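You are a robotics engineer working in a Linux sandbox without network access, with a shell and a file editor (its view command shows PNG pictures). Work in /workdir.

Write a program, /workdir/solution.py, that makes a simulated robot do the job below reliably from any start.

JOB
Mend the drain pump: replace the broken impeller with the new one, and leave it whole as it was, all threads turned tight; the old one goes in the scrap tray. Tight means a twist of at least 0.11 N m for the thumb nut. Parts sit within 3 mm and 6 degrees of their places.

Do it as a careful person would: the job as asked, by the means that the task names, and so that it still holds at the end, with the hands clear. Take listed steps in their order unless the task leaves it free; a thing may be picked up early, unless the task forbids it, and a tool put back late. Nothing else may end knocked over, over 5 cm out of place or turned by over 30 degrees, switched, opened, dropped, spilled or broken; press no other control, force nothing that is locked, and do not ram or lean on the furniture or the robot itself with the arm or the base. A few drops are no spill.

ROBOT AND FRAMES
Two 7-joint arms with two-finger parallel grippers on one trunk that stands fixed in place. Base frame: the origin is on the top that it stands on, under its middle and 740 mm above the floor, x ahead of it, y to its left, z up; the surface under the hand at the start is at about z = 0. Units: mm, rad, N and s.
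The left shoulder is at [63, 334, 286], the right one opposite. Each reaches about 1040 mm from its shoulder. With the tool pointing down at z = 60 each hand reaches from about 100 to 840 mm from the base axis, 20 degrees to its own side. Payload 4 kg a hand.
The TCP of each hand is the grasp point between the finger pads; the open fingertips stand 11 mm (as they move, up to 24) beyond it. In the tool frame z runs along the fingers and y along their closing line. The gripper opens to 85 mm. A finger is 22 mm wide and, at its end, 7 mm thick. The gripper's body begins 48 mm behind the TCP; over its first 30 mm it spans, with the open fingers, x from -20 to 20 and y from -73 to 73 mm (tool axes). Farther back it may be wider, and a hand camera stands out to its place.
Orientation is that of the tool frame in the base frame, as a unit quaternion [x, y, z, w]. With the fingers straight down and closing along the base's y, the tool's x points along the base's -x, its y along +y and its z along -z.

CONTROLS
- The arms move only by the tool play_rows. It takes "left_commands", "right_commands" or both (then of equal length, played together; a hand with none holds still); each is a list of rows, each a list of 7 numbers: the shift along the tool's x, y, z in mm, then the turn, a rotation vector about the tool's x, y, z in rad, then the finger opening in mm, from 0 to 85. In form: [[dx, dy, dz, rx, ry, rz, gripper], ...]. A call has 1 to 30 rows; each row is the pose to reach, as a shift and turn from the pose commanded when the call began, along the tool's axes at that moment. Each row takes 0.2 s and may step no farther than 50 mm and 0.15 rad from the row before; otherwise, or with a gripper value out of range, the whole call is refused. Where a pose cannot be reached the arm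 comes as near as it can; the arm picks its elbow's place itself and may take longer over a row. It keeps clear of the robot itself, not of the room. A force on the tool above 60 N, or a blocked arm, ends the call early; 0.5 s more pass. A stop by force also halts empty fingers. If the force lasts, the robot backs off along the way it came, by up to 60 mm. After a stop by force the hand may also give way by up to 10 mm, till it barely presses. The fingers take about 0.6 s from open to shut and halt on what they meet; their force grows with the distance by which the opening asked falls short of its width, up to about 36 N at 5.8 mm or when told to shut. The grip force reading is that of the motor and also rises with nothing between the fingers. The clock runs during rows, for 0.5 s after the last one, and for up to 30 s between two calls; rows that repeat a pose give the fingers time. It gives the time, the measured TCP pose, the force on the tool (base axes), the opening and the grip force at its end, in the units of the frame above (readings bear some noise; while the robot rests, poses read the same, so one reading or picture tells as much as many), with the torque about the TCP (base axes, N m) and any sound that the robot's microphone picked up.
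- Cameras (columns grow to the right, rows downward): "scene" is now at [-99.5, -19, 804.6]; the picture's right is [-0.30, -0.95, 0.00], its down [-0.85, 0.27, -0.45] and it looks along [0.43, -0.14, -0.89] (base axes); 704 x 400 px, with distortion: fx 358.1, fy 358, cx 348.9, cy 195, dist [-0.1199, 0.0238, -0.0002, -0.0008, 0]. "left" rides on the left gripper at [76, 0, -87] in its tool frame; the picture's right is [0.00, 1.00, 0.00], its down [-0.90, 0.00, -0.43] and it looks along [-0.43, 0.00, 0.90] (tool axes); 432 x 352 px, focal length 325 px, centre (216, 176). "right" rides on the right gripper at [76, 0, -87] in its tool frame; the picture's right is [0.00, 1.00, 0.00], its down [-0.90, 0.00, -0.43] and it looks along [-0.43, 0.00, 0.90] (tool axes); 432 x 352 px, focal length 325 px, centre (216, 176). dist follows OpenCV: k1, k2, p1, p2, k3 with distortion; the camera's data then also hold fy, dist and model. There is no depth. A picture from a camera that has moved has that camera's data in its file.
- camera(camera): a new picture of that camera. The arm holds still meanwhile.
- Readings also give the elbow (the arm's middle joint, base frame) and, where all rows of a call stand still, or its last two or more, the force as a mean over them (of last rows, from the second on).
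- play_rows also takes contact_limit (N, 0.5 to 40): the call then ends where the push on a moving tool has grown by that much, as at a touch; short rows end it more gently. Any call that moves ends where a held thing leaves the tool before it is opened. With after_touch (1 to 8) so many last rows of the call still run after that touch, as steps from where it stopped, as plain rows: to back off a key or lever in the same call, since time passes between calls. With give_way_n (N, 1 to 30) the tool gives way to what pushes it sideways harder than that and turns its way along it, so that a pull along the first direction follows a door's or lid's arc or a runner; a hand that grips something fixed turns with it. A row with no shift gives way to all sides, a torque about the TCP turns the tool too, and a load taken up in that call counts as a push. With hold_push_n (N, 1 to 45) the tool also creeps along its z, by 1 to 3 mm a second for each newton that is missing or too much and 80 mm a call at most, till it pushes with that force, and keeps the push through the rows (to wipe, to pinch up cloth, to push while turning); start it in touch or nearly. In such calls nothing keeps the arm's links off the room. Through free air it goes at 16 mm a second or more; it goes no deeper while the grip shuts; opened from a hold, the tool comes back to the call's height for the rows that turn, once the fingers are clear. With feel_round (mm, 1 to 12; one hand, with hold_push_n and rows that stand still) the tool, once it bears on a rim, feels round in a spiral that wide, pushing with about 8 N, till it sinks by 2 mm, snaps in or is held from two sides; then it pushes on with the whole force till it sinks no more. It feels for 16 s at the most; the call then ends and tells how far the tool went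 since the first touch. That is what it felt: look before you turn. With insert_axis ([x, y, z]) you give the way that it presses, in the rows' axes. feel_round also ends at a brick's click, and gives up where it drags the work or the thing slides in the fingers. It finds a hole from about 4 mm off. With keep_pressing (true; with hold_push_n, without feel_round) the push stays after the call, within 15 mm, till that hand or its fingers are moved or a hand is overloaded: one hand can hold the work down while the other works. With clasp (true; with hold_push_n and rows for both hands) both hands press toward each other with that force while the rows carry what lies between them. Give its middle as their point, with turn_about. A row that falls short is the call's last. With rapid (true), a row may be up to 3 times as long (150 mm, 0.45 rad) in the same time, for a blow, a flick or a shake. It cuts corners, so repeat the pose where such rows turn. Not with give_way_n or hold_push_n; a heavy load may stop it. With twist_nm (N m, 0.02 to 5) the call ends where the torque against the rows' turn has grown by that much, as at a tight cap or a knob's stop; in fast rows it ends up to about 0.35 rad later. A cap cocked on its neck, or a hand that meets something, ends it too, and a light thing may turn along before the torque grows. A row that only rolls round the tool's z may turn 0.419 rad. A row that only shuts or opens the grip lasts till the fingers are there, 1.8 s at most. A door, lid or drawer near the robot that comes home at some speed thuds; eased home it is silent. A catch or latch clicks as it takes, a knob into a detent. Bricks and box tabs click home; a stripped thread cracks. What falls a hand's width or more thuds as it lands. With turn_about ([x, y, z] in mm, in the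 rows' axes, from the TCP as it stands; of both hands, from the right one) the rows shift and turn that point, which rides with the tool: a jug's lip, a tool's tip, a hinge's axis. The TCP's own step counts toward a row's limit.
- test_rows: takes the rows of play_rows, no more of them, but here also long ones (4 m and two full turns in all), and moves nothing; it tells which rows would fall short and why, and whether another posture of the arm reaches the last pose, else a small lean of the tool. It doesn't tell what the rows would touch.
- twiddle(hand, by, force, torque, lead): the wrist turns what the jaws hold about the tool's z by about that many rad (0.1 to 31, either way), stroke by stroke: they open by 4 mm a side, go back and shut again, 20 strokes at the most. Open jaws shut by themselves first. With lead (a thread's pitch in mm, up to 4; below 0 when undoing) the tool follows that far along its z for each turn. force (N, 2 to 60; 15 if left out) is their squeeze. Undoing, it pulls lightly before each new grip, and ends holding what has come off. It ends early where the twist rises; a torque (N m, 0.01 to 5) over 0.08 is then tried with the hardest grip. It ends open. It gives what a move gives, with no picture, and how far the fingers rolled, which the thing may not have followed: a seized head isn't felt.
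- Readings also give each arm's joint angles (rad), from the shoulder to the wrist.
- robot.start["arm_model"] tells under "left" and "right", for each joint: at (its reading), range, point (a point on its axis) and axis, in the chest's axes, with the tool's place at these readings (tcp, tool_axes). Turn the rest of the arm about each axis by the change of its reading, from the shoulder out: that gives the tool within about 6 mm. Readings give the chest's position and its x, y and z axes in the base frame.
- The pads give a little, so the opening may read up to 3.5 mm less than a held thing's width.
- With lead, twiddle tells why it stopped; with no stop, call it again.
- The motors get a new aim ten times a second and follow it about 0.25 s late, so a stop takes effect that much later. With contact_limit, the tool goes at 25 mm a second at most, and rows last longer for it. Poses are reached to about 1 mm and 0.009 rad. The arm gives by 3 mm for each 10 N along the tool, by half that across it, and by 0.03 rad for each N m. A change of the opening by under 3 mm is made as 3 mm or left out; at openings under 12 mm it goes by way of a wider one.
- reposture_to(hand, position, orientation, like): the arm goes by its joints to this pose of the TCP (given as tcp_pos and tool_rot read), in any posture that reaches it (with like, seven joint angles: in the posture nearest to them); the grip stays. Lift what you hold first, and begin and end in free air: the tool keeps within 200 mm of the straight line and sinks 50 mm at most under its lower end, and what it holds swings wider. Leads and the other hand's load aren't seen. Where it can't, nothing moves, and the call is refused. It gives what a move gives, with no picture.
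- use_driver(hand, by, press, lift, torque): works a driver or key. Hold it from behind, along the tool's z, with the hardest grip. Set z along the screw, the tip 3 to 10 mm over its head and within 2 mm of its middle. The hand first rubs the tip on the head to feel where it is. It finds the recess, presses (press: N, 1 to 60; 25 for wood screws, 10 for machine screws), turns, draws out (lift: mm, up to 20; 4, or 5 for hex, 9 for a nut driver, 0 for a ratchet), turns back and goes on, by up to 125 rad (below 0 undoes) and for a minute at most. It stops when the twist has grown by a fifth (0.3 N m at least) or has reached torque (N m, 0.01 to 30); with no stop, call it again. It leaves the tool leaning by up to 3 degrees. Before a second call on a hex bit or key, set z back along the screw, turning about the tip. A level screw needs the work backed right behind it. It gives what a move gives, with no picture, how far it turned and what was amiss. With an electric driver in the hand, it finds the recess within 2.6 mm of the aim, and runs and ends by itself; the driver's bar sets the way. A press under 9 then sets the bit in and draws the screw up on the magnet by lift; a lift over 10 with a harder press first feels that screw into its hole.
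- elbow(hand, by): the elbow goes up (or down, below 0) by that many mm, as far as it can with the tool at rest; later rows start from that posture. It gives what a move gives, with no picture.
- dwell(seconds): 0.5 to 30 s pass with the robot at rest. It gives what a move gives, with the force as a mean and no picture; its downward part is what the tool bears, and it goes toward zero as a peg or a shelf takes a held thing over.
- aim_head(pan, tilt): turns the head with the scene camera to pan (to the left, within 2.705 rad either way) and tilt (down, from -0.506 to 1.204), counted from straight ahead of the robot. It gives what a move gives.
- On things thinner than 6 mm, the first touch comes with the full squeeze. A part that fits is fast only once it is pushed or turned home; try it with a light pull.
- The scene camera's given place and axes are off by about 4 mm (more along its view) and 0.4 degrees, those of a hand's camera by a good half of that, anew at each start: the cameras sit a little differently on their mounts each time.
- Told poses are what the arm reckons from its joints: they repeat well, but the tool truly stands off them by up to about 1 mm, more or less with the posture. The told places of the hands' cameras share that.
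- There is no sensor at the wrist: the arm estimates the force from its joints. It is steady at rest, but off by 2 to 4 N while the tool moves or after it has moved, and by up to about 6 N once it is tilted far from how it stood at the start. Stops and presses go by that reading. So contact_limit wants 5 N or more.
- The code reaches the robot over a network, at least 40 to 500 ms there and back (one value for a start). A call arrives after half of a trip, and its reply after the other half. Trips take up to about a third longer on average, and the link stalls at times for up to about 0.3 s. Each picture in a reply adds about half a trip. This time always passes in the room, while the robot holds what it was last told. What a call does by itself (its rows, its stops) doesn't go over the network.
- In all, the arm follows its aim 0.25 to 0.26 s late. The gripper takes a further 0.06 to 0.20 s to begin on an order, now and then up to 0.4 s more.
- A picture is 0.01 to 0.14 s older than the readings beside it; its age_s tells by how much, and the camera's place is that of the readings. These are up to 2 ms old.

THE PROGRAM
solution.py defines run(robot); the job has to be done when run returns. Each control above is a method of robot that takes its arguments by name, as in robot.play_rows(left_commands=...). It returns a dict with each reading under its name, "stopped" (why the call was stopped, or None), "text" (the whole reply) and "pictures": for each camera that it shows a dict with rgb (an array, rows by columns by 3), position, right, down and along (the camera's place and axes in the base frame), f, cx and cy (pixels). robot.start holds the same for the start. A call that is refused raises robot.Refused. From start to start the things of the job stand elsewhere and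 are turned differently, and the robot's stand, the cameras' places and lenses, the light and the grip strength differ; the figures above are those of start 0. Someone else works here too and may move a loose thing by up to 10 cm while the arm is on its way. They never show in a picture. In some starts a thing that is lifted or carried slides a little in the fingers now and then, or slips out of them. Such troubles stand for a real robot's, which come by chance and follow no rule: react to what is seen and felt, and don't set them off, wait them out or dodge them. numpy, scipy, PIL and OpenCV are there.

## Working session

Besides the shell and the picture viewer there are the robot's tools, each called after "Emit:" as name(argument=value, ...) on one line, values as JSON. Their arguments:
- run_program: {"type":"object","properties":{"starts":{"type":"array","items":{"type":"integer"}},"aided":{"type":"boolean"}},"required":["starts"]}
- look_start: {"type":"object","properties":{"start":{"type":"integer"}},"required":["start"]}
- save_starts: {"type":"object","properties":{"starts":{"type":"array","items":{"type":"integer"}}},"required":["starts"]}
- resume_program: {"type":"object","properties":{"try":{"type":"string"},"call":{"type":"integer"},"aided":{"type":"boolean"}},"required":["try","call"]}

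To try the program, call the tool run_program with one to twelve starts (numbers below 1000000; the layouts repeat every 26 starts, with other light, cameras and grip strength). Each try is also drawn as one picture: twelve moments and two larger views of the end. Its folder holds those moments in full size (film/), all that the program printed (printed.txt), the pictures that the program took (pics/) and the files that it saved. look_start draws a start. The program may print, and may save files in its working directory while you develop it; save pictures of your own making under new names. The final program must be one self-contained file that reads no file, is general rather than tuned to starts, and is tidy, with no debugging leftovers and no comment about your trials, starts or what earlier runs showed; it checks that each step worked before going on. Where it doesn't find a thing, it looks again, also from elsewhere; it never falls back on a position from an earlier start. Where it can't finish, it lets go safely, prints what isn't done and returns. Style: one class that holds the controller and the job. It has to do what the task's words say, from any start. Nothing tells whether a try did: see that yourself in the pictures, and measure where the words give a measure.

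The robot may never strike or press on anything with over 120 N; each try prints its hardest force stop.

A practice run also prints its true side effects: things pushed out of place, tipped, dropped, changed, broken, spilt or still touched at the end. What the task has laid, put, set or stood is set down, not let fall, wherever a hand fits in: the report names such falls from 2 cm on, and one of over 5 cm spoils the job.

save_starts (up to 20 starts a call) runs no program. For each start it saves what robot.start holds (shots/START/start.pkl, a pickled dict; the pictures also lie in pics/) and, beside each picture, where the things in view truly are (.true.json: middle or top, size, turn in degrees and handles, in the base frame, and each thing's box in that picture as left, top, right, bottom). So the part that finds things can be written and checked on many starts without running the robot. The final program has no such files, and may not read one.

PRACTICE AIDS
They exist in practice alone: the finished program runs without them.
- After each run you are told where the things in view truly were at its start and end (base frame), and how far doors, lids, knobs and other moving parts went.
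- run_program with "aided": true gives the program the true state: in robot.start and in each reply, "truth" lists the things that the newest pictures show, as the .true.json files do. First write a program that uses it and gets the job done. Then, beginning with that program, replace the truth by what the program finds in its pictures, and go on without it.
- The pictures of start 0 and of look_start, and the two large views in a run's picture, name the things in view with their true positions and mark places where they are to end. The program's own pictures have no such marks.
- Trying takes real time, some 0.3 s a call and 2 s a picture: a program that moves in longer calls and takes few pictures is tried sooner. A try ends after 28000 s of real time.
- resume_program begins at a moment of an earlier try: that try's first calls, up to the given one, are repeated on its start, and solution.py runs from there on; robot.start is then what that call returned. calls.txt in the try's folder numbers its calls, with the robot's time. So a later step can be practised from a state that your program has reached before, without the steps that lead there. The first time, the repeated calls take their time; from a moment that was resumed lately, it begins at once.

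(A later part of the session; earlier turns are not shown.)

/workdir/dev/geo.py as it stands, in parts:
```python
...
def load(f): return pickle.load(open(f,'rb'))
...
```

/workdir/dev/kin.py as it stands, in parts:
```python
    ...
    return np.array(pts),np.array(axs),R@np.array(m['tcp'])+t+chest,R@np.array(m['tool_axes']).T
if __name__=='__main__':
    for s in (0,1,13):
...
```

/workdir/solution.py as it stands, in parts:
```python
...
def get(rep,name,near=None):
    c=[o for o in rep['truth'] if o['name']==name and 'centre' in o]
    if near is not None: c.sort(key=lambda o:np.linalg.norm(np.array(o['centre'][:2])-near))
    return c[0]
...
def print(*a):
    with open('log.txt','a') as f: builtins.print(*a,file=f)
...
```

```bash
cd /workdir; cat dev/e8.py | head -150; echo ------; cat dev/e12.py; cat dev/lg.sh
```

```text
ALL=('thumb nut','pump motor','inlet cover','pump chamber','broken impeller','new impeller')
class Stop(Exception): pass
def run(robot):
    try: job(robot)
    except Stop as e: print('STOP',e)
def job(robot):
    b=B(robot); c=np.array(get(robot.start,'pump chamber')['centre'][:2])
    imp=np.array(get(robot.start,'new impeller')['centre'][:2]); tray=np.array(get(robot.start,'scrap tray')['centre'][:2])
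    h,H=park(b,c); Y=-107; base=np.array([60,-330.])
    def ok(tag,tol=4.5,stop=False):
        b.show(h,tag)
        if (b.last['stopped'] and not stop) or np.linalg.norm(b.meas(h)[0]-b.cmd[h][0])>tol:
            tr(b.pic(h,'fail'),*ALL); b.move(h,g=min(85,b.last[h+'_gripper_width']+12)); raise Stop(tag)
    def go(p=None,yaw=None,g=None):
        p0,R0=b.cmd[h]; p=p0 if p is None else np.array(p,float); g=b.grip[h] if g is None else g
        y0=np.arctan2(-R0[1,0],-R0[0,0]); a0=np.arctan2(*(p0[:2]-base)[::-1]); a1=np.arctan2(*(p[:2]-base)[::-1])
        ref=a0+np.pi+b.last[h+'_joint angles'][6]; y0+=2*np.pi*np.round((ref-y0)/2/np.pi)
        y1=y0 if yaw is None else a1+(np.radians(yaw)-a1)%(2*np.pi)
        n=int(max(1,np.ceil(np.linalg.norm(p-p0)/40),np.ceil(abs(y1-y0)/0.14)))
        b.play(h,[(p0+(p-p0)*k/n,down(y0+(y1-y0)*k/n),g) for k in range(1,n+1)]); 
        if b.last['stopped'] or np.linalg.norm(b.meas(h)[0]-p)>4.5: ok('go')
    def pump(tag):
        rep=b.pic(h,tag); m=get(rep,'pump motor'); tr(rep,'pump motor')
        return np.array(m['centre'][:2]),m['yaw']+90,rep
    def held(tag,name):
        rep=b.pic(h,tag); tr(rep,name); b.show(h,tag)
        if b.last[h+'_gripper_width']<5: raise Stop('lost '+tag)
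        o=get(rep,name,b.meas(h)[0][:2]); return np.array(o['centre'][:2])-b.meas(h)[0][:2],o
    b.z(h,330); go([*c,330],-60); go([*c,190],Y); ok('over')
    spots=[(300,-40),(300,20),(300,80)]; local=[(50,0),(-21,45),(-21,-45)]
    def stud(i,tag):
        c,a,rep=pump(tag); a=np.radians(a)
        return c+np.array([[np.cos(a),-np.sin(a)],[np.sin(a),np.cos(a)]])@local[i]
    for i in range(3):
        n=stud(i,f'before{i}')
        go([*n,165],Y,g=31); b.z(h,124,step=10,contact_limit=10); ok('at nut')
        span=4.7; b.roll(h,span/2)
        for k in range(8):
            b.move(h,g=0); b.roll(h,-span,dz=span/2/np.pi); ok(f'stroke {k}')
            if k==7: break
            b.move(h,g=28); b.roll(h,span)
        b.move(h,g=28); b.roll(h,span/2)
        b.take(robot.twiddle(hand=h,by=-8.0,force=30,lead=-1.0)); b.cmd[h]=b.meas(h); b.grip[h]=0; b.show(h,'twiddle')
        if 'come off' not in str(b.last['stopped']): raise Stop('not off')
        b.z(h,b.cmd[h][0][2]+12,step=4,contact_limit=7); ok('lifted')
        b.z(h,170); held(f'held{i}','thumb nut')
        go(yaw=Y); go([*spots[i],170],Y-20); b.z(h,42); held(f'held{i}b','thumb nut'); b.z(h,20,step=3,contact_limit=5); ok('down',stop=True)
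        b.move(h,g=36); b.z(h,80); b.pic(h,f'laid{i}'); b.z(h,190); go([*c,190],Y,g=85)
    for i,y in enumerate((-70,70,0)):
        go(yaw=Y+y); c,a,_=pump(f'nonuts{i}')
    go([*c,170],a+180,g=44); b.z(h,130,step=10); ok('at cover'); b.pic(h,'cover_pre'); b.move(h,g=0); ok('cover grip'); b.pic(h,'cover_grip')
    b.z(h,155,step=4,contact_limit=8); ok('cover lift'); held('cover_held','inlet cover')
    b.z(h,175); go([290,-150,175],180); b.z(h,55); held('cover_held2','inlet cover'); b.z(h,30,step=3,contact_limit=5); ok('cover down',stop=True)
    zc=b.cmd[h][0][2]
    b.move(h,g=60); b.z(h,110); tr(b.pic(h,'cover_laid'),'inlet cover'); b.z(h,190)
    for i,y in enumerate((-70,0,70)):
        go([*c,170],Y+y,g=85); c,a,_=pump(f'nocover{i}')
    go([*c,150],a+180,g=66); b.z(h,100,step=5,contact_limit=8); ok('at chamber'); b.pic(h,'ch_pre'); b.move(h,g=0); ok('chamber grip'); b.pic(h,'ch_grip')
    b.z(h,152,step=4,contact_limit=8); ok('chamber lift'); held('ch_held','pump chamber')
    b.z(h,175); go([370,-280,175],180); b.z(h,55); held('ch_held2','pump chamber'); b.z(h,25,step=3,contact_limit=5); ok('chamber down',stop=True)
    zk=b.cmd[h][0][2]
    b.move(h,g=80); b.z(h,110); tr(b.pic(h,'ch_laid'),'pump chamber'); b.z(h,190)
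    for i,y in enumerate((-70,70,0)):
        go([*c,150],Y+y,g=85); c,a,rep=pump(f'open{i}')
    tr(rep,*ALL)
    go([*c,130],a+180,g=30); b.pic(h,'open3'); b.z(h,102.5,step=4,contact_limit=8); ok('at hub'); b.move(h,g=0); ok('hub grip'); held('old_grip','broken impeller')
    for k in range(5):
        b.z(h,105.5+3*k,hold=2); b.show(h,'pull'); rep=b.pic(h,f'pull{k}'); tr(rep,'broken impeller','pump motor')
        if get(rep,'pump motor')['foot_top_z'][0]>2: b.z(h,102.5); b.move(h,g=30); raise Stop('pump lifts')
    b.z(h,170); held('old_held','broken impeller')
    go([*tray,170],-90); b.z(h,70); held('old_held2','broken impeller'); b.z(h,30,step=3,contact_limit=5); ok('old down',stop=True)
    b.move(h,g=30); b.z(h,110); tr(b.pic(h,'old_laid'),'broken impeller'); b.z(h,190)
    for i,y in enumerate((-70,70,0)):
        go([*c,150],Y+y,g=85); c,a,rep=pump(f'bare{i}')
    b.z(h,170); go([*imp,170],-170); b.z(h,90); rep=b.pic(h,'new_pre'); imp=get(rep,'new impeller')['centre'][:2]
    go([*imp,90],g=30); b.z(h,38.5,step=6,contact_limit=8); ok('at new'); b.move(h,g=0); b.z(h,170); held('new_held','new impeller')
    def insert(name,tag,target,yaw,z0,z1):
        go([*target,170],yaw); b.z(h,z0); off,o=held(tag+'_over',name); go([*(target-off),z0]); held(tag+'_over2',name)
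        b.z(h,z1-3,step=3,contact_limit=6); b.show(h,tag+' touch'); held(tag+'_touch',name)
        if b.meas(h)[0][2]>z1+2:
            b.move(h,hold=2,hold_push_n=8,feel_round=4); b.show(h,tag+' feel'); held(tag+'_feel',name)
            b.z(h,z1-3,step=3,contact_limit=8); b.show(h,tag+' touch'); held(tag+'_touch2',name)
    insert('new impeller','new',c,a+180,128,102.5)
    b.move(h,hold=6,hold_push_n=20); b.show(h,'new pressed'); held('new_pressed','new impeller')
    b.move(h,g=30); b.z(h,150); c,a,rep=pump('new_on'); tr(rep,'new impeller'); b.z(h,190)
    go([370,-280,190],180,g=66); b.z(h,zk+1); b.move(h,g=0); b.z(h,175)
    insert('pump chamber','ch',c,a+180,153,100)
    b.move(h,g=70); b.z(h,170); c,a,rep=pump('ch_on'); tr(rep,'pump chamber'); b.z(h,190)
    go([290,-150,190],180,g=44); b.z(h,zc+1); b.move(h,g=0); b.z(h,175)
    insert('inlet cover','cv',c,a+180,155,130)
    b.move(h,g=60); b.z(h,190); c,a,rep=pump('cv_on'); tr(rep,'inlet cover')
    for i in range(3):
        go([*c,190],Y,g=60); n=stud(i,f'stud{i}')
        go([*spots[i],190],Y-20,g=36); b.z(h,29); b.move(h,g=0); b.z(h,170)
        insert('thumb nut',f'nut{i}',n,Y,143,130)
        for k in range(4 if i==0 else 1):
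            b.take(robot.twiddle(hand=h,by=6.0 if i else 14.0,force=20,lead=1.0,torque=0.16)); b.cmd[h]=b.meas(h); b.grip[h]=b.last[h+'_gripper_width']; b.show(h,'twiddle on')
            tr(b.pic(h,f'tw{i}_{k}'),'thumb nut','pump motor')
            if b.last['stopped']: break
        if i:
            b.move(h,g=28); go(yaw=Y); b.roll(h,-2.35)
            for k in range(9):
                b.move(h,g=19); b.roll(h,4.7,dz=-0.75,twist_nm=0.25); b.show(h,f'on {k}')
                if b.last['stopped']: break
                b.move(h,g=28); b.roll(h,-4.7)
            b.move(h,g=28); go(yaw=Y); tr(b.pic(h,f'tw{i}_s'),'thumb nut','pump motor')
            b.take(robot.twiddle(hand=h,by=8.0,force=20,lead=1.0,torque=0.16)); b.cmd[h]=b.meas(h); b.grip[h]=b.last[h+'_gripper_width']; b.show(h,'twiddle tight')
        b.move(h,g=34); b.z(h,190); tr(b.pic(h,f'done{i}'),'thumb nut','pump motor')
------
import re
ALL=('thumb nut','pump motor','inlet cover','pump chamber','broken impeller','new impeller')
class Stop(Exception): pass
def run(robot):
    try: job(robot)
    except Stop as e: print('STOP',e)
def job(robot):
    b=B(robot); c=np.array([166,-4.]); imp=np.array([22,151.]); tray=np.array([124,174.])
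    h,H='right','left'; Y=-107; base=np.array([60,-330.]); zc=zk=40.2
    spots=[(300,-39),(301,21),(299,81)]; local=[(50,0),(-21,45),(-21,-45)]
    def first(t):
        m=re.search(r'fall short: row (\d+)',t); return int(m.group(1))-1 if m else None
    def ok(tag,tol=8,stop=False):
        b.show(h,tag)
        if (b.last['stopped'] and not stop) or np.linalg.norm(b.meas(h)[0]-b.cmd[h][0])>tol:
            tr(b.pic(h,'fail'),*ALL); b.move(h,g=min(85,b.last[h+'_gripper_width']+12)); raise Stop(tag)
    def go(p=None,yaw=None,g=None):
        p0,R0=b.cmd[h]; p=p0 if p is None else np.array(p,float); g=b.grip[h] if g is None else g
        y0=np.arctan2(-R0[1,0],-R0[0,0]); a0=np.arctan2(*(p0[:2]-base)[::-1]); a1=np.arctan2(*(p[:2]-base)[::-1])
        ref=a0+np.pi+b.last[h+'_joint angles'][6]; y0+=2*np.pi*np.round((ref-y0)/2/np.pi)
        y1=y0 if yaw is None else a1+(np.radians(yaw)-a1)%(2*np.pi)
        n=int(max(1,np.ceil(np.linalg.norm(p-p0)/40),np.ceil(abs(y1-y0)/0.14)))
        b.play(h,[(p0+(p-p0)*k/n,down(y0+(y1-y0)*k/n),g) for k in range(1,n+1)]); 
        if not b.last['stopped'] and np.linalg.norm(b.meas(h)[0]-p)>2.5: b.show(h,'lag'); b.move(h,hold=1); b.show(h,'settled')
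        if b.last['stopped'] or np.linalg.norm(b.meas(h)[0]-p)>8: ok('go')
    def pump(tag):
        rep=b.pic(h,tag); m=get(rep,'pump motor'); tr(rep,'pump motor')
        return np.array(m['centre'][:2]),m['yaw']+90,rep
    def held(tag,name):
        rep=b.pic(h,tag); tr(rep,name); b.show(h,tag)
        if b.last[h+'_gripper_width']<5: raise Stop('lost '+tag)
        o=get(rep,name,b.meas(h)[0][:2]); return np.array(o['centre'][:2])-b.meas(h)[0][:2],o
    def stud(i,tag):
        c,a,rep=pump(tag); a=np.radians(a)
        return c+np.array([[np.cos(a),-np.sin(a)],[np.sin(a),np.cos(a)]])@local[i]
    b.grip[h]=30
    go([*c,125],181,g=54); b.z(h,88,step=4,contact_limit=8); ok('at vanes'); b.move(h,g=0); held('old_grip','broken impeller')
    b.roll(h,-0.6)
    for k in range(6):
        b.roll(h,1.2*(-1)**k,dz=3,astep=0.2); b.show(h,'pull'); tr(b.pic(h,f'pull{k}'),'broken impeller','pump motor')
    b.z(h,160); held('old_held','broken impeller')
    for i,y in enumerate((-70,70,0)):
        R=D(Y+y); go([*(c-R[:2,0]*-42),160],Y+y); c,a,rep=pump(f'bare{i}')
    def pick(name,xy,z,g,yaw=None):
        for k in range(3):
            go([*xy,190],yaw or 180,g=g); b.z(h,z+50); o=get(b.pic(h,'pre_'+name[:5]),name,xy)
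            if name!='thumb nut': yaw=o['yaw']+270
            f=lambda o: np.array(o['centre'][:2])-(14.3 if name=='inlet cover' else 0)*np.array([np.cos(np.radians(o['yaw']+90)),np.sin(np.radians(o['yaw']+90))])
            xy=f(o); go([*xy,z+50],yaw); b.z(h,z,step=10,contact_limit=8); o=get(b.pic(h,'at_'+name[:5]),name,xy); b.show(h,'at '+name)
            if np.linalg.norm(f(o)-xy)<3: break
            xy=f(o); b.z(h,190)
        b.move(h,g=0); b.z(h,175)
    def insert(name,tag,target,yaw,z0,z1):
        go([*target,170],yaw); b.z(h,z0); off,o=held(tag+'_over',name)
        if name=='inlet cover': off=off-14.3*np.array([np.cos(np.radians(o['yaw']+90)),np.sin(np.radians(o['yaw']+90))])
        if name in('inlet cover','pump chamber'): yaw+=a-(o['yaw']+90)
        go([*(target-off),z0],yaw); held(tag+'_over2',name)
        b.z(h,z1-3,step=3,contact_limit=6); b.show(h,tag+' touch'); held(tag+'_touch',name)
        if b.meas(h)[0][2]>z1+2 and name!='broken impeller':
            b.move(h,hold=2,hold_push_n=8,feel_round=4); b.show(h,tag+' feel'); held(tag+'_feel',name)
            b.z(h,z1-3,step=3,contact_limit=8); b.show(h,tag+' touch'); held(tag+'_touch2',name)
    insert('broken impeller','new',c,a+180,112,88)
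    for f in (8,15):
        b.move(h,hold=5,hold_push_n=f); b.show(h,f'new pressed {f}'); held(f'new_pressed{f}','broken impeller')
    b.move(h,g=54); b.z(h,150); c,a,rep=pump('new_on'); tr(rep,'broken impeller'); b.z(h,190)
    pick('pump chamber',np.array([370,-280.]),41,66)
    insert('pump chamber','ch',c,a+180,153,100)
    b.move(h,g=70); b.z(h,170); c,a,rep=pump('ch_on'); tr(rep,'pump chamber'); b.z(h,190)
    pick('inlet cover',np.array([290,-150.]),41,44)
    insert('inlet cover','cv',c,a+180,155,130)
    b.move(h,g=60); b.z(h,190); c,a,rep=pump('cv_on'); tr(rep,'inlet cover')
    for i in range(2):
        go([*c,190],Y,g=60); n=stud(i,f'stud{i}')
        pick('thumb nut',np.array(spots[i],float),29,36,Y-20)
        insert('thumb nut',f'nut{i}',n,Y,143,130)
        if i==0:
          for k in range(5):
            b.take(robot.twiddle(hand=h,by=12.0,force=20,lead=1.0,torque=0.16)); b.cmd[h]=b.meas(h); b.grip[h]=b.last[h+'_gripper_width']; b.show(h,'twiddle on')
            tr(b.pic(h,f'tw{i}_{k}'),'thumb nut','pump motor')
            if b.last['stopped']: break
        if i:
            b.move(h,g=28); go(yaw=Y); b.roll(h,-2.35)
            for k in range(11):
                b.move(h,g=19); b.roll(h,4.7,dz=-0.75,twist_nm=0.25); b.show(h,f'on {k}'); st=b.last['stopped']
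                if k>5 or st: tr(b.pic(h,f'on{k}'),'thumb nut','pump motor')
                if st: break
                b.move(h,g=28); b.roll(h,-4.7)
        b.move(h,g=34); b.z(h,190); tr(b.pic(h,f'done{i}'),'thumb nut','pump motor')
#!/bin/bash
sed -E 's/ \[\]$//; s/\[(41.0, 41.0, 21.0|150.0, 122.0, 109.0|21.0, 21.0, 16.0|110.0, 120.0, 28.0|110.0, 90.0, 36.0)\] //; s/ real [0-9]+//; s/\.0([],])/\1/g; s/stopped in row [0-9]+ \(right hand\): //; s/; the commanded pose now.*//' "$1" | cut -c1-330
```

```bash
cd /workdir; ls runs/010_start7 runs/017_start7 runs/015_start7 runs/007_start0 runs/012_start7 | head -300 | tr '\n' ' '; ls shots/0 shots/0/pics
```

```text
runs/007_start0: calls.txt film film.png head0.pkl head0.png hview.pkl hview.png pics printed.txt pump0.pkl pump0.png pump1.pkl pump1.png pump2.pkl pump2.png solution.py  runs/010_start7: before0.pkl before0.png before1.pkl before1.png before2.pkl before2.png calls.txt ch_grip.pkl ch_grip.png ch_held.pkl ch_held.png ch_held2.pkl ch_held2.png ch_laid.pkl ch_laid.png ch_pre.pkl ch_pre.png cover_grip.pkl cover_grip.png cover_held.pkl cover_held.png cover_held2.pkl cover_held2.png cover_laid.pkl cover_laid.png cover_pre.pkl cover_pre.png film film.png held0.pkl held0.png held0b.pkl held0b.png held1.pkl held1.png held1b.pkl held1b.png held2.pkl held2.png held2b.pkl held2b.png laid0.pkl laid0.png laid1.pkl laid1.png laid2.pkl laid2.png log.txt nocover0.pkl nocover0.png nocover1.pkl nocover1.png nocover2.pkl nocover2.png nonuts0.pkl nonuts0.png nonuts1.pkl nonuts1.png nonuts2.pkl nonuts2.png old_grip.pkl old_grip.png open0.pkl open0.png open1.pkl open1.png open2.pkl open2.png open3.pkl open3.png pics printed.txt pull0.pkl pull0.png pull1.pkl pull1.png solution.py  runs/012_start7: bare0.pkl bare0.png bare1.pkl bare1.png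 bare2.pkl bare2.png calls.txt film film.png h_over.pkl h_over.png h_touch.pkl h_touch.png log.txt new_held.pkl new_held.png new_pre.pkl new_pre.png old_grip.pkl old_grip.png old_held.pkl old_held.png old_held2.pkl old_held2.png old_laid.pkl old_laid.png pics printed.txt probe.pkl pull0.pkl pull0.png pull1.pkl pull1.png pull10.pkl pull10.png pull11.pkl pull11.png pull12.pkl pull12.png pull2.pkl pull2.png pull3.pkl pull3.png pull4.pkl pull4.png pull5.pkl pull5.png pull6.pkl pull6.png pull7.pkl pull7.png pull8.pkl pull8.png pull9.pkl pull9.png solution.py two_hands.pkl two_hands.png two_scene.pkl two_scene.png  runs/015_start7: bare0.pkl bare0.png bare1.pkl bare1.png bare2.pkl bare2.png bare3.pkl bare3.png calls.txt film film.png log.txt new_over.pkl new_over.png old_grip.pkl old_grip.png old_held.pkl old_held.png old_held2.pkl old_held2.png old_laid.pkl old_laid.png pics printed.txt pull0.pkl pull0.png pull1.pkl pull1.png pull2.pkl pull2.png pull3.pkl pull3.png pull4.pkl pull4.png pull5.pkl pull5.png solution.py  runs/017_start7: at_inlet.pkl at_inlet.png at_pump .pkl at_pump .png at_thumb.pkl at_thumb.png bare0.pkl bare0.png bare1.pkl bare1.png bare2.pkl bare2.png calls.txt ch_feel.pkl ch_feel.png ch_on.pkl ch_on.png ch_over.pkl ch_over.png ch_over2.pkl ch_over2.png ch_touch.pkl ch_touch.png ch_touch2.pkl ch_touch2.png cv_feel.pkl cv_feel.png cv_on.pkl cv_on.png cv_over.pkl cv_over.png cv_over2.pkl cv_over2.png cv_touch.pkl cv_touch.png cv_touch2.pkl cv_touch2.png done0.pkl done0.png done1.pkl done1.png film film.png log.txt new_on.pkl new_on.png new_over.pkl new_over.png new_over2.pkl new_over2.png new_pressed15.pkl new_pressed15.png new_pressed8.pkl new_pressed8.png new_touch.pkl new_touch.png nut0_over.pkl nut0_over.png nut0_over2.pkl nut0_over2.png nut0_touch.pkl nut0_touch.png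 nut1_feel.pkl nut1_feel.png nut1_over.pkl nut1_over.png nut1_over2.pkl nut1_over2.png nut1_touch.pkl nut1_touch.png nut1_touch2.pkl nut1_touch2.png old_grip.pkl old_grip.png old_held.pkl old_held.png on6.pkl on6.png on7.pkl on7.png pics pre_inlet.pkl pre_inlet.png pre_pump .pkl pre_pump .png pre_thumb.pkl pre_thumb.png printed.txt pull0.pkl pull0.png pull1.pkl pull1.png pull2.pkl pull2.png pull3.pkl pull3.png pull4.pkl pull4.png pull5.pkl pull5.png solution.py shots/0:
pics
start.pkl

shots/0/pics:
000_left.json
000_left.png
000_left.true.json
000_right.json
000_right.png
000_right.true.json
000_scene.json
000_scene.png
000_scene.true.json
```

View /workdir/start0/pics/000_scene.png

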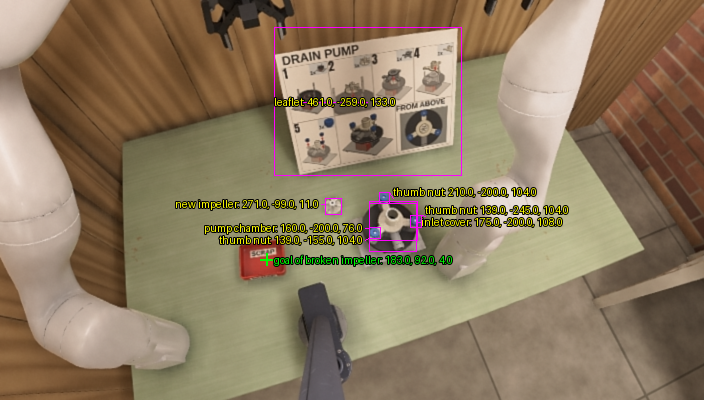

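```bash
cd /workdir; cat > dev/mont.py <<'E'
import sys, cv2, numpy as np, os
def mont(files,out,cols=4,k=1.0):
    ims=[]
    for f in files:
        im=cv2.imread(f) if isinstance(f,str) else f[1]
        name=f if isinstance(f,str) else f[0]
        if k!=1: im=cv2.resize(im,None,fx=k,fy=k,interpolation=cv2.INTER_CUBIC if k>1 else cv2.INTER_AREA)
        im=im.copy()
        cv2.putText(im,'/'.join(name.split('/')[-2:])[:-4] if name.endswith('.png') else name,(3,12),0,0.42,(0,255,255),1); ims.append(im)
    h=max(i.shape[0] for i in ims); w=max(i.shape[1] for i in ims)
    ims=[cv2.copyMakeBorder(i,0,h-i.shape[0],0,w-i.shape[1],0) for i in ims]
    while len(ims)%cols: ims.append(np.zeros_like(ims[0]))
    cv2.imwrite(out,np.vstack([np.hstack(ims[i:i+cols]) for i in range(0,len(ims),cols)]))
if __name__=='__main__':
    mont(sys.argv[4:],sys.argv[1],int(sys.argv[2]),float(sys.argv[3]))
E
r=runs/010_start7; python dev/mont.py dev/m0.png 4 1 $r/before0.png $r/held0.png $r/laid0.png $r/nonuts0.png $r/cover_pre.png $r/cover_held.png $r/cover_laid.png $r/nocover1.png $r/ch_pre.png $r/ch_held.png $r/ch_laid.png $r/open1.png
r=runs/017_start7; python dev/mont.py dev/m1.png 4 1 $r/old_grip.png $r/bare1.png $r/new_over.png $r/new_on.png runs/012_start7/new_pre.png runs/012_start7/old_laid.png $r/ch_over2.png $r/cv_over2.png $r/pre_thumb.png $r/nut0_over2.png $r/nut1_touch.png $r/done1.png
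```

```text
(no output)
```

View /workdir/dev/m0.png

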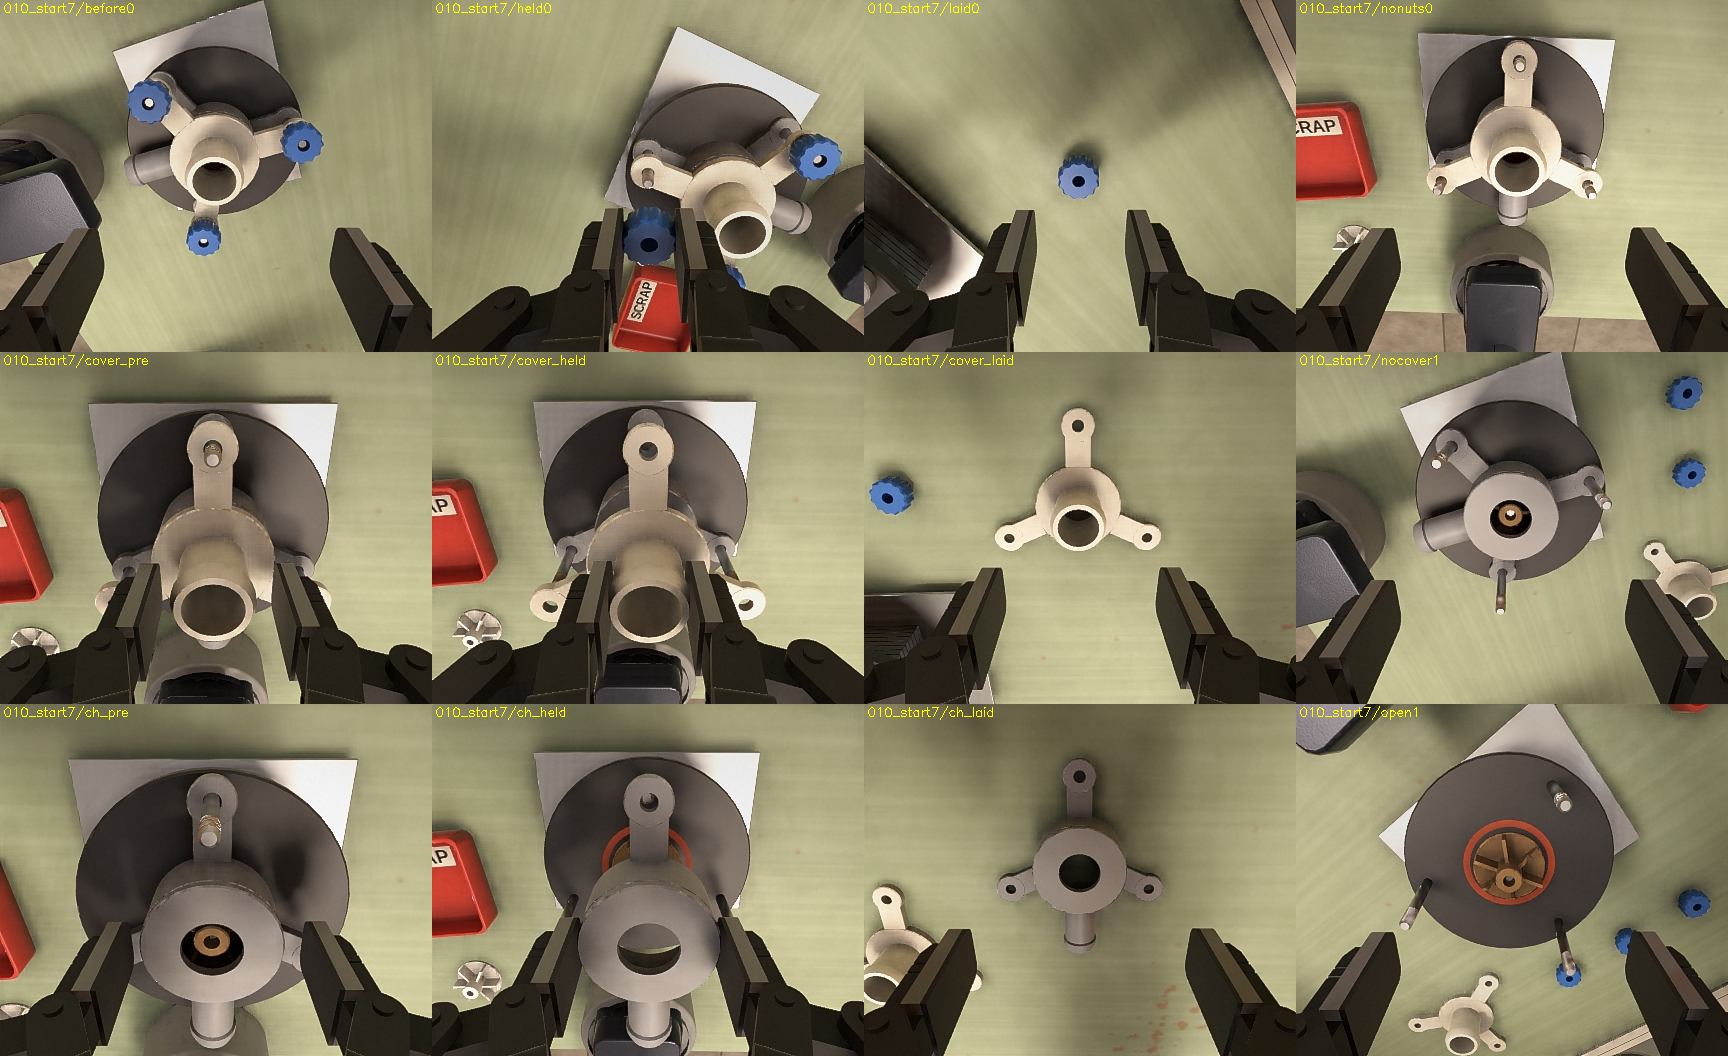

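View /workdir/dev/m1.png

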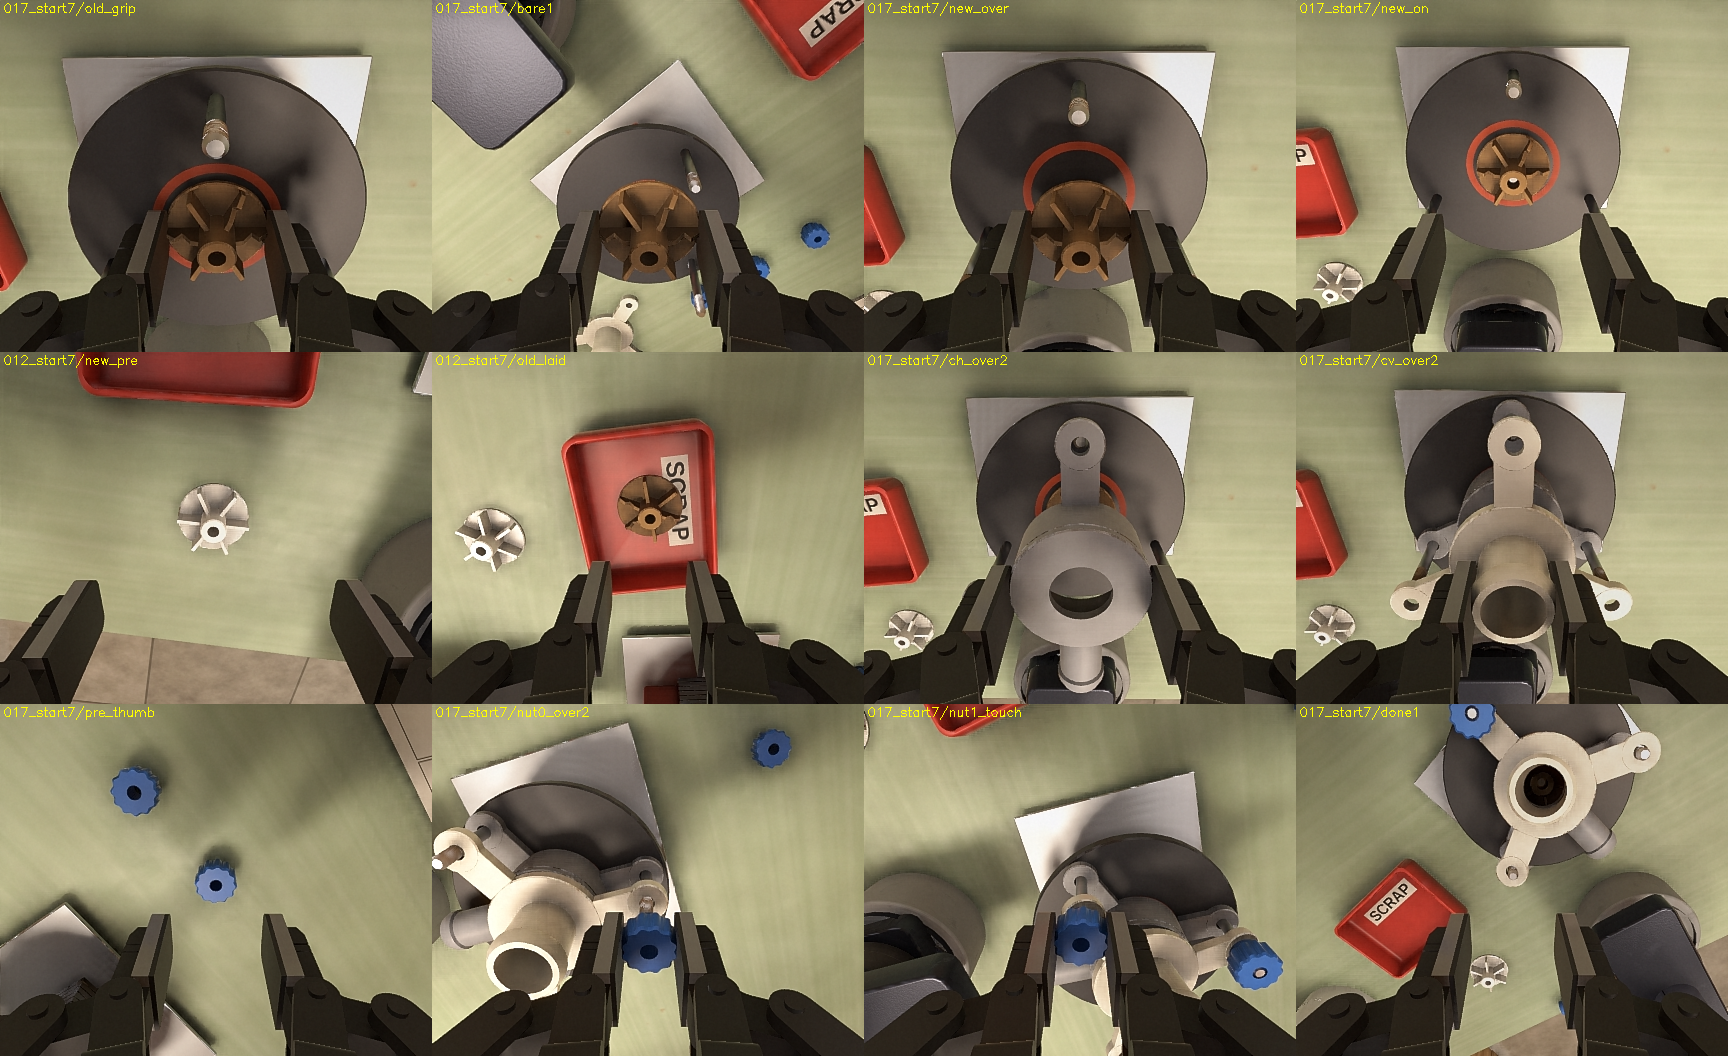

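```bash
cd /workdir; cat > dev/lay.py <<'E'
import json,numpy as np,glob,pickle
def truth(s):
    T={}
    for c in ('scene','left','right'):
        j=json.load(open(f'/workdir/shots/{s}/pics/000_{c}.true.json'))
        if isinstance(j,dict): j=j.get('things') or j.get('truth') or list(j.values())[0]
        for o in j:
            if 'centre' in o and o not in T.setdefault(o['name'],[]): T[o['name']].append(o)
    return T
if __name__=='__main__':
  for s in range(26):
    T=truth(s); g=lambda n:(np.array(T[n][0]['centre'][:2]),T[n][0]['yaw']) if T.get(n) else (np.array([np.nan]*2),np.nan)
    p,a=g('pump chamber'); a=g('pump motor')[1]+90
    W=np.array([60,330.]) if p[1]<-1 else np.array([60,-330.]); H=W*[1,-1]
    d=lambda x:'(%4.0f,%4.0f) W%3.0f H%3.0f'%(*x,np.linalg.norm(x-W),np.linalg.norm(x-H))
    print('%2d'%s,'pump',d(p),'a%5.0f'%a,'| imp',d(g('new impeller')[0]),'| tray',d(g('scrap tray')[0]),'%4.0f'%g('scrap tray')[1],'| leaf',g('leaflet')[0],g('leaflet')[1])
E
python dev/lay.py; cat shots/0/pics/000_scene.true.json | head -c 1500; ls runs/007_start0/pics; cat runs/007_start0/solution.py | tail -40
```

```text
 0 pump ( 160,-200) W539 H164 a  nan | imp ( 271, -99) W478 H313 | tray ( nan, nan) Wnan Hnan  nan | leaf [ 461. -259.] -94.0
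 1 pump ( 184, 241) W584 H153 a  -45 | imp (  52, 138) W468 H192 | tray ( 303, 440) W807 H267 -161 | leaf [376. 100.] -144.0
 2 pump ( 184,-241) W584 H153 a   45 | imp ( 336,-411) W791 H288 | tray ( nan, nan) Wnan Hnan  nan | leaf [398. -12.] -44.0
 3 pump ( 160,-100) W441 H251 a  nan | imp (   6,-242) W575 H103 | tray ( nan, nan) Wnan Hnan  nan | leaf [ 415. -221.] -102.0
 4 pump ( 184, 241) W584 H153 a  -45 | imp (  81,  70) W401 H261 | tray ( 342, 353) W739 H283 -139 | leaf [327.  82.] -137.0
 5 pump ( 184,-241) W584 H153 a  nan | imp ( 343,-366) W751 H285 | tray ( nan, nan) Wnan Hnan  nan | leaf [380. -75.] -31.0
 6 pump ( 184,-241) W584 H153 a  nan | imp ( 237,-364) W716 H180 | tray ( nan, nan) Wnan Hnan  nan | leaf [433. -79.] -47.0
 7 pump ( 160,   0) W345 H345 a    0 | imp (  22, 151) W482 H183 | tray ( 124, 174) W508 H169  -84 | leaf [502.  67.] -90.0
 8 pump ( 160, 200) W539 H164 a    0 | imp ( 144,  55) W394 H288 | tray ( 206, 479) W822 H209 -112 | leaf [464. 173.] -73.0
 9 pump ( 160,-200) W539 H164 a  nan | imp ( 163,-325) W663 H103 | tray ( nan, nan) Wnan Hnan  nan | leaf [ 363. -311.] -89.0
10 pump ( 184, 241) W584 H153 a  -45 | imp (  -4, 156) W490 H185 | tray ( 199, 509) W850 H227 -136 | leaf [439.  32.] -143.0
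11 pump ( 113, 170) W503 H169 a  -45 | imp (  -1, 209) W542 H136 | tray ( 298, 389) W757 H245 -107 | leaf [369.  75.] -147.0
12 pump ( 160,-200) W539 H164 a  nan | imp (  -1,-495) W827 H176 | tray ( nan, nan) Wnan Hnan  nan | leaf [ 352. -227.] -85.0
13 pump (  90,-150) W481 H182 a  nan | imp ( 104, 168) W168 H500 | tray ( 239,-333) W687 H179  122 | leaf [nan nan] nan
14 pump ( 184, 241) W584 H153 a  -45 | imp (  90,  85) W416 H247 | tray ( 270, 520) W876 H283 -166 | leaf [443.  89.] -143.0
15 pump ( 160,-100) W441 H251 a    0 | imp ( 195,-296) W640 H139 | tray ( nan, nan) Wnan Hnan  nan | leaf [ 350. -215.] -86.0
16 pump ( 160,-100) W441 H251 a  nan | imp (  42,-148) W478 H183 | tray ( nan, nan) Wnan Hnan  nan | leaf [ 381. -217.] -80.0
17 pump ( 184, 241) W584 H153 a  -45 | imp (  92, 148) W479 H185 | tray ( 175, 451) W789 H167 -116 | leaf [428. 171.] -146.0
18 pump ( 184, 241) W584 H153 a  -45 | imp (  33, 238) W569 H 96 | tray ( 240, 509) W858 H254 -100 | leaf [456. 148.] -123.0
19 pump ( 184,-241) W584 H153 a  nan | imp ( 337,-527) W901 H340 | tray ( nan, nan) Wnan Hnan  nan | leaf [300.  56.] -33.0
20 pump (  90, 150) W481 H182 a  180 | imp ( 243, 328) W683 H183 | tray ( 172,-115) W242 H459  120 | leaf [nan nan] nan
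21 pump ( 184, 241) W584 H153 a  -45 | imp ( 210,  92) W448 H281 | tray ( 341, 450) W829 H306 -151 | leaf [430.  72.] -137.0
22 pump ( 184, 241) W584 H153 a  -45 | imp (  48, 145) W475 H185 | tray ( 313, 385) W758 H259 -135 | leaf [459. 123.] -136.0
23 pump ( 184,-241) W584 H153 a  nan | imp ( 333,-306) W692 H274 | tray ( nan, nan) Wnan Hnan  nan | leaf [275.  37.] -33.0
24 pump ( 184, 241) W584 H153 a  -45 | imp (  97, 150) W481 H184 | tray ( 348, 440) W822 H308 -134 | leaf [412.  79.] -130.0
25 pump ( 184, 241) W584 H153 a  -45 | imp (  -1, 109) W443 H229 | tray ( 273, 374) W736 H217 -113 | leaf [322.  70.] -144.0
{"time_s": 0.0, "things": [{"name": "new impeller", "centre": [271.0, -99.0, 11.0], "size": [41.0, 41.0, 21.0], "yaw": -113.0, "tilt": 0, "foot_top_z": [0.0, 21.0], "box": [325, 198, 341, 214]}, {"name": "pump chamber", "centre": [160.0, -200.0, 76.0], "size": [110.0, 120.0, 28.0], "yaw": -90.0, "tilt": 0, "foot_top_z": [62.0, 90.0], "box": [369, 203, 416, 251]}, {"name": "inlet cover", "centre": [175.0, -200.0, 108.0], "size": [110.0, 90.0, 36.0], "yaw": -90.0, "tilt": 0, "foot_top_z": [90.0, 126.0], "box": [369, 201, 417, 240]}, {"name": "thumb nut", "centre": [210.0, -200.0, 104.0], "size": [21.0, 21.0, 16.0], "yaw": -90.0, "tilt": 0, "foot_top_z": [96.0, 112.0], "box": [379, 192, 389, 203]}, {"name": "thumb nut", "centre": [139.0, -155.0, 104.0], "size": [21.0, 21.0, 16.0], "yaw": -90.0, "tilt": 0, "foot_top_z": [96.0, 112.0], "box": [369, 227, 380, 238]}, {"name": "thumb nut", "centre": [139.0, -245.0, 104.0], "size": [21.0, 21.0, 16.0], "yaw": -90.0, "tilt": 0, "foot_top_z": [96.0, 112.0], "box": [410, 215, 421, 227]}, {"name": "scrap tray", "top": [183.0, 92.0, 4.0], "size": [94.0, 74.0], "yaw": -98.0}, {"name": "leaflet", "centre": [461.0, -259.0, 133.0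], "size": [420.0, 193.0, 265.0], "yaw": -94.0, "tilt": 0, "foot_top_z": [0.0, 265.0], "box": [274, 27, 461, 175]}]}000_left.json
000_left.png
000_right.json
000_right.png
000_scene.json
000_scene.png
006_right.json
006_right.png
008_scene.json
008_scene.png
031_left.json
031_left.png
034_left.json
034_left.png
037_left.json
037_left.png
    a,A=b.cmd[h]; rows=[]; prev=np.zeros(3)
    for q,Q,g in poses:
        rv=Rot.from_matrix(A.T@Q).as_rotvec(); n=np.linalg.norm(rv)
        if n>1e-6: rv=min((rv*(1+k*2*np.pi/n) for k in(-2,-1,0,1,2)),key=lambda v:np.linalg.norm(v-prev))
        prev=rv
        rows.append(list(map(float,[*(A.T@(q-a)),*rv,g])))
    return b.r.test_rows(**{h+'_commands':rows})['text']
def park(b,c):
    W,H=('left','right') if c[1]<-1 else ('right','left')
    sg=1 if H=='left' else -1
    d=np.arctan2(c[1]-330*sg,c[0]-60)
    q=np.array(b.last[H+'_joint angles'])
    joints(b,H,[q[0],-0.2,0,1.0,0,1.2,q[6]],2)
    joints(b,H,[-sg*d,-0.55,0,0.8,0,1.2,q[6]],2)
    return W,H
import re
def run(robot):
    b=B(robot); rep=robot.start
    m=get(rep,'pump chamber'); c=np.array(m['centre'][:2]); a=np.radians(m['yaw']+90)
    h,H=park(b,c); b.show(H,'parked'); print(b.last[H+'_joint angles'])
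    b.pic(H,'hview')
    robot.aim_head(pan=float(np.arctan2(c[1],c[0]+160)),tilt=1.2); b.pic('scene','head0')
    sg=1 if h=='left' else -1
    d=np.degrees(np.arctan2(c[1]-330*sg,c[0]-60))
    b.z(h,330)
    b.move(h,[*c,330],D(-sg*-60)); b.move(h,[*c,200],D(d+180)); b.show(h,'over'); print(b.last[h+'_joint angles'],b.last[h+'_elbow'])
    b.take(robot.elbow(hand=h,by=200)); b.show(h,'elbow'); print(b.last[h+'_joint angles'],b.last[h+'_elbow']); b.cmd[h]=(b.cmd[h][0],D(d+180))
    Q=np.array([[np.cos(a),-np.sin(a)],[np.sin(a),np.cos(a)]])
    for n in ([50,0],[-21,45],[-21,-45],[0,0]):
        p=c+Q@n
        for z in (123,160):
          for s in (1,-1):
            poses=[(np.array([*p,200.]),D(d+180),30)]+[(np.array([*p,z]),D(d+180+s*10*k),30) for k in range(0,17)]
            t=test(b,h,poses)
            mm=re.search(r'short: row ([\d, ]+) \(row \d+: ([^;]*)',t)
            print(n,'%.0f'%np.hypot(p[0]-60,p[1]+330*sg),z,s,'ok' if not mm else ([(int(x)-2)*10*s for x in mm.group(1).split(',')],mm.group(2)))
    for i,y in enumerate((0,70,-70)):
        b.move(h,[*c,185],D(d+180+y)); b.pic(h,f'pump{i}')
        if i==1: b.move(h,[*c,185],D(d+180))
    b.show(h)
```

```bash
cd /workdir; cat > dev/lay.py <<'E'
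import json,numpy as np,glob,pickle
def truth(s):
    T={}
    for c in ('scene','left','right'):
        for o in json.load(open(f'/workdir/shots/{s}/pics/000_{c}.true.json'))['things']:
            if ('centre' in o or 'top' in o):
                o.setdefault('centre',o.get('top'))
                if all(o['centre']!=q['centre'] for q in T.setdefault(o['name'],[])): T[o['name']].append(o)
    return T
if __name__=='__main__':
  for s in range(26):
    T=truth(s); g=lambda n:(np.array(T[n][0]['centre'][:2]),T[n][0]['yaw']) if T.get(n) else (np.array([np.nan]*2),np.nan)
    p,a=g('pump chamber'); a=a+90
    W=np.array([60,330.]) if p[1]<-1 else np.array([60,-330.]); H=W*[1,-1]
    d=lambda x:'(%4.0f,%4.0f) W%3.0f H%3.0f'%(*x,np.linalg.norm(x-W),np.linalg.norm(x-H))
    print('%2d'%s,'pump',d(p),'a%5.0f'%a,'| imp',d(g('new impeller')[0]),'| tray',d(g('scrap tray')[0]),'%4.0f'%g('scrap tray')[1],'| leaf',g('leaflet')[0],g('leaflet')[1])
E
python dev/lay.py; python dev/mont.py dev/m0.png 3 0.9 runs/007_start{1,2,10,13,17,20,12,8,3}/head0.png
```

```text
 0 pump ( 160,-200) W539 H164 a    0 | imp ( 271, -99) W478 H313 | tray ( 183,  92) W268 H440  -98 | leaf [ 461. -259.] -94.0
 1 pump ( 184, 241) W584 H153 a  -45 | imp (  52, 138) W468 H192 | tray ( 303, 440) W807 H267 -161 | leaf [376. 100.] -144.0
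 2 pump ( 184,-241) W584 H153 a   45 | imp ( 336,-411) W791 H288 | tray (  68,-115) W445 H215  -79 | leaf [398. -12.] -44.0
 3 pump ( 160,-100) W441 H251 a    0 | imp (   6,-242) W575 H103 | tray (   5, 134) W204 H467  -67 | leaf [ 415. -221.] -102.0
 4 pump ( 184, 241) W584 H153 a  -45 | imp (  81,  70) W401 H261 | tray ( 342, 353) W739 H283 -139 | leaf [327.  82.] -137.0
 5 pump ( 184,-241) W584 H153 a   45 | imp ( 343,-366) W751 H285 | tray (   6,-154) W487 H184  -11 | leaf [380. -75.] -31.0
 6 pump ( 184,-241) W584 H153 a   45 | imp ( 237,-364) W716 H180 | tray (  58,-126) W456 H204  138 | leaf [433. -79.] -47.0
 7 pump ( 160,   0) W345 H345 a    0 | imp (  22, 151) W482 H183 | tray ( 124, 174) W508 H169  -84 | leaf [502.  67.] -90.0
 8 pump ( 160, 200) W539 H164 a    0 | imp ( 144,  55) W394 H288 | tray ( 206, 479) W822 H209 -112 | leaf [464. 173.] -73.0
 9 pump ( 160,-200) W539 H164 a    0 | imp ( 163,-325) W663 H103 | tray ( 181,  13) W339 H364  -63 | leaf [ 363. -311.] -89.0
10 pump ( 184, 241) W584 H153 a  -45 | imp (  -4, 156) W490 H185 | tray ( 199, 509) W850 H227 -136 | leaf [439.  32.] -143.0
11 pump ( 113, 170) W503 H169 a  -45 | imp (  -1, 209) W542 H136 | tray ( 298, 389) W757 H245 -107 | leaf [369.  75.] -147.0
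12 pump ( 160,-200) W539 H164 a    0 | imp (  -1,-495) W827 H176 | tray ( 133,  17) W321 H355 -126 | leaf [ 352. -227.] -85.0
13 pump (  90,-150) W481 H182 a  180 | imp ( 104, 168) W168 H500 | tray ( 239,-333) W687 H179  122 | leaf [nan nan] nan
14 pump ( 184, 241) W584 H153 a  -45 | imp (  90,  85) W416 H247 | tray ( 270, 520) W876 H283 -166 | leaf [443.  89.] -143.0
15 pump ( 160,-100) W441 H251 a    0 | imp ( 195,-296) W640 H139 | tray (  20, 153) W181 H485 -126 | leaf [ 350. -215.] -86.0
16 pump ( 160,-100) W441 H251 a    0 | imp (  42,-148) W478 H183 | tray ( 105, 185) W152 H517  -69 | leaf [ 381. -217.] -80.0
17 pump ( 184, 241) W584 H153 a  -45 | imp (  92, 148) W479 H185 | tray ( 175, 451) W789 H167 -116 | leaf [428. 171.] -146.0
18 pump ( 184, 241) W584 H153 a  -45 | imp (  33, 238) W569 H 96 | tray ( 240, 509) W858 H254 -100 | leaf [456. 148.] -123.0
19 pump ( 184,-241) W584 H153 a   45 | imp ( 337,-527) W901 H340 | tray (  59,-122) W452 H208  -65 | leaf [300.  56.] -33.0
20 pump (  90, 150) W481 H182 a  180 | imp ( 243, 328) W683 H183 | tray ( 172,-115) W242 H459  120 | leaf [nan nan] nan
21 pump ( 184, 241) W584 H153 a  -45 | imp ( 210,  92) W448 H281 | tray ( 341, 450) W829 H306 -151 | leaf [430.  72.] -137.0
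22 pump ( 184, 241) W584 H153 a  -45 | imp (  48, 145) W475 H185 | tray ( 313, 385) W758 H259 -135 | leaf [459. 123.] -136.0
23 pump ( 184,-241) W584 H153 a   45 | imp ( 333,-306) W692 H274 | tray (  37,-143) W474 H188   -9 | leaf [275.  37.] -33.0
24 pump ( 184, 241) W584 H153 a  -45 | imp (  97, 150) W481 H184 | tray ( 348, 440) W822 H308 -134 | leaf [412.  79.] -130.0
25 pump ( 184, 241) W584 H153 a  -45 | imp (  -1, 109) W443 H229 | tray ( 273, 374) W736 H217 -113 | leaf [322.  70.] -144.0
```

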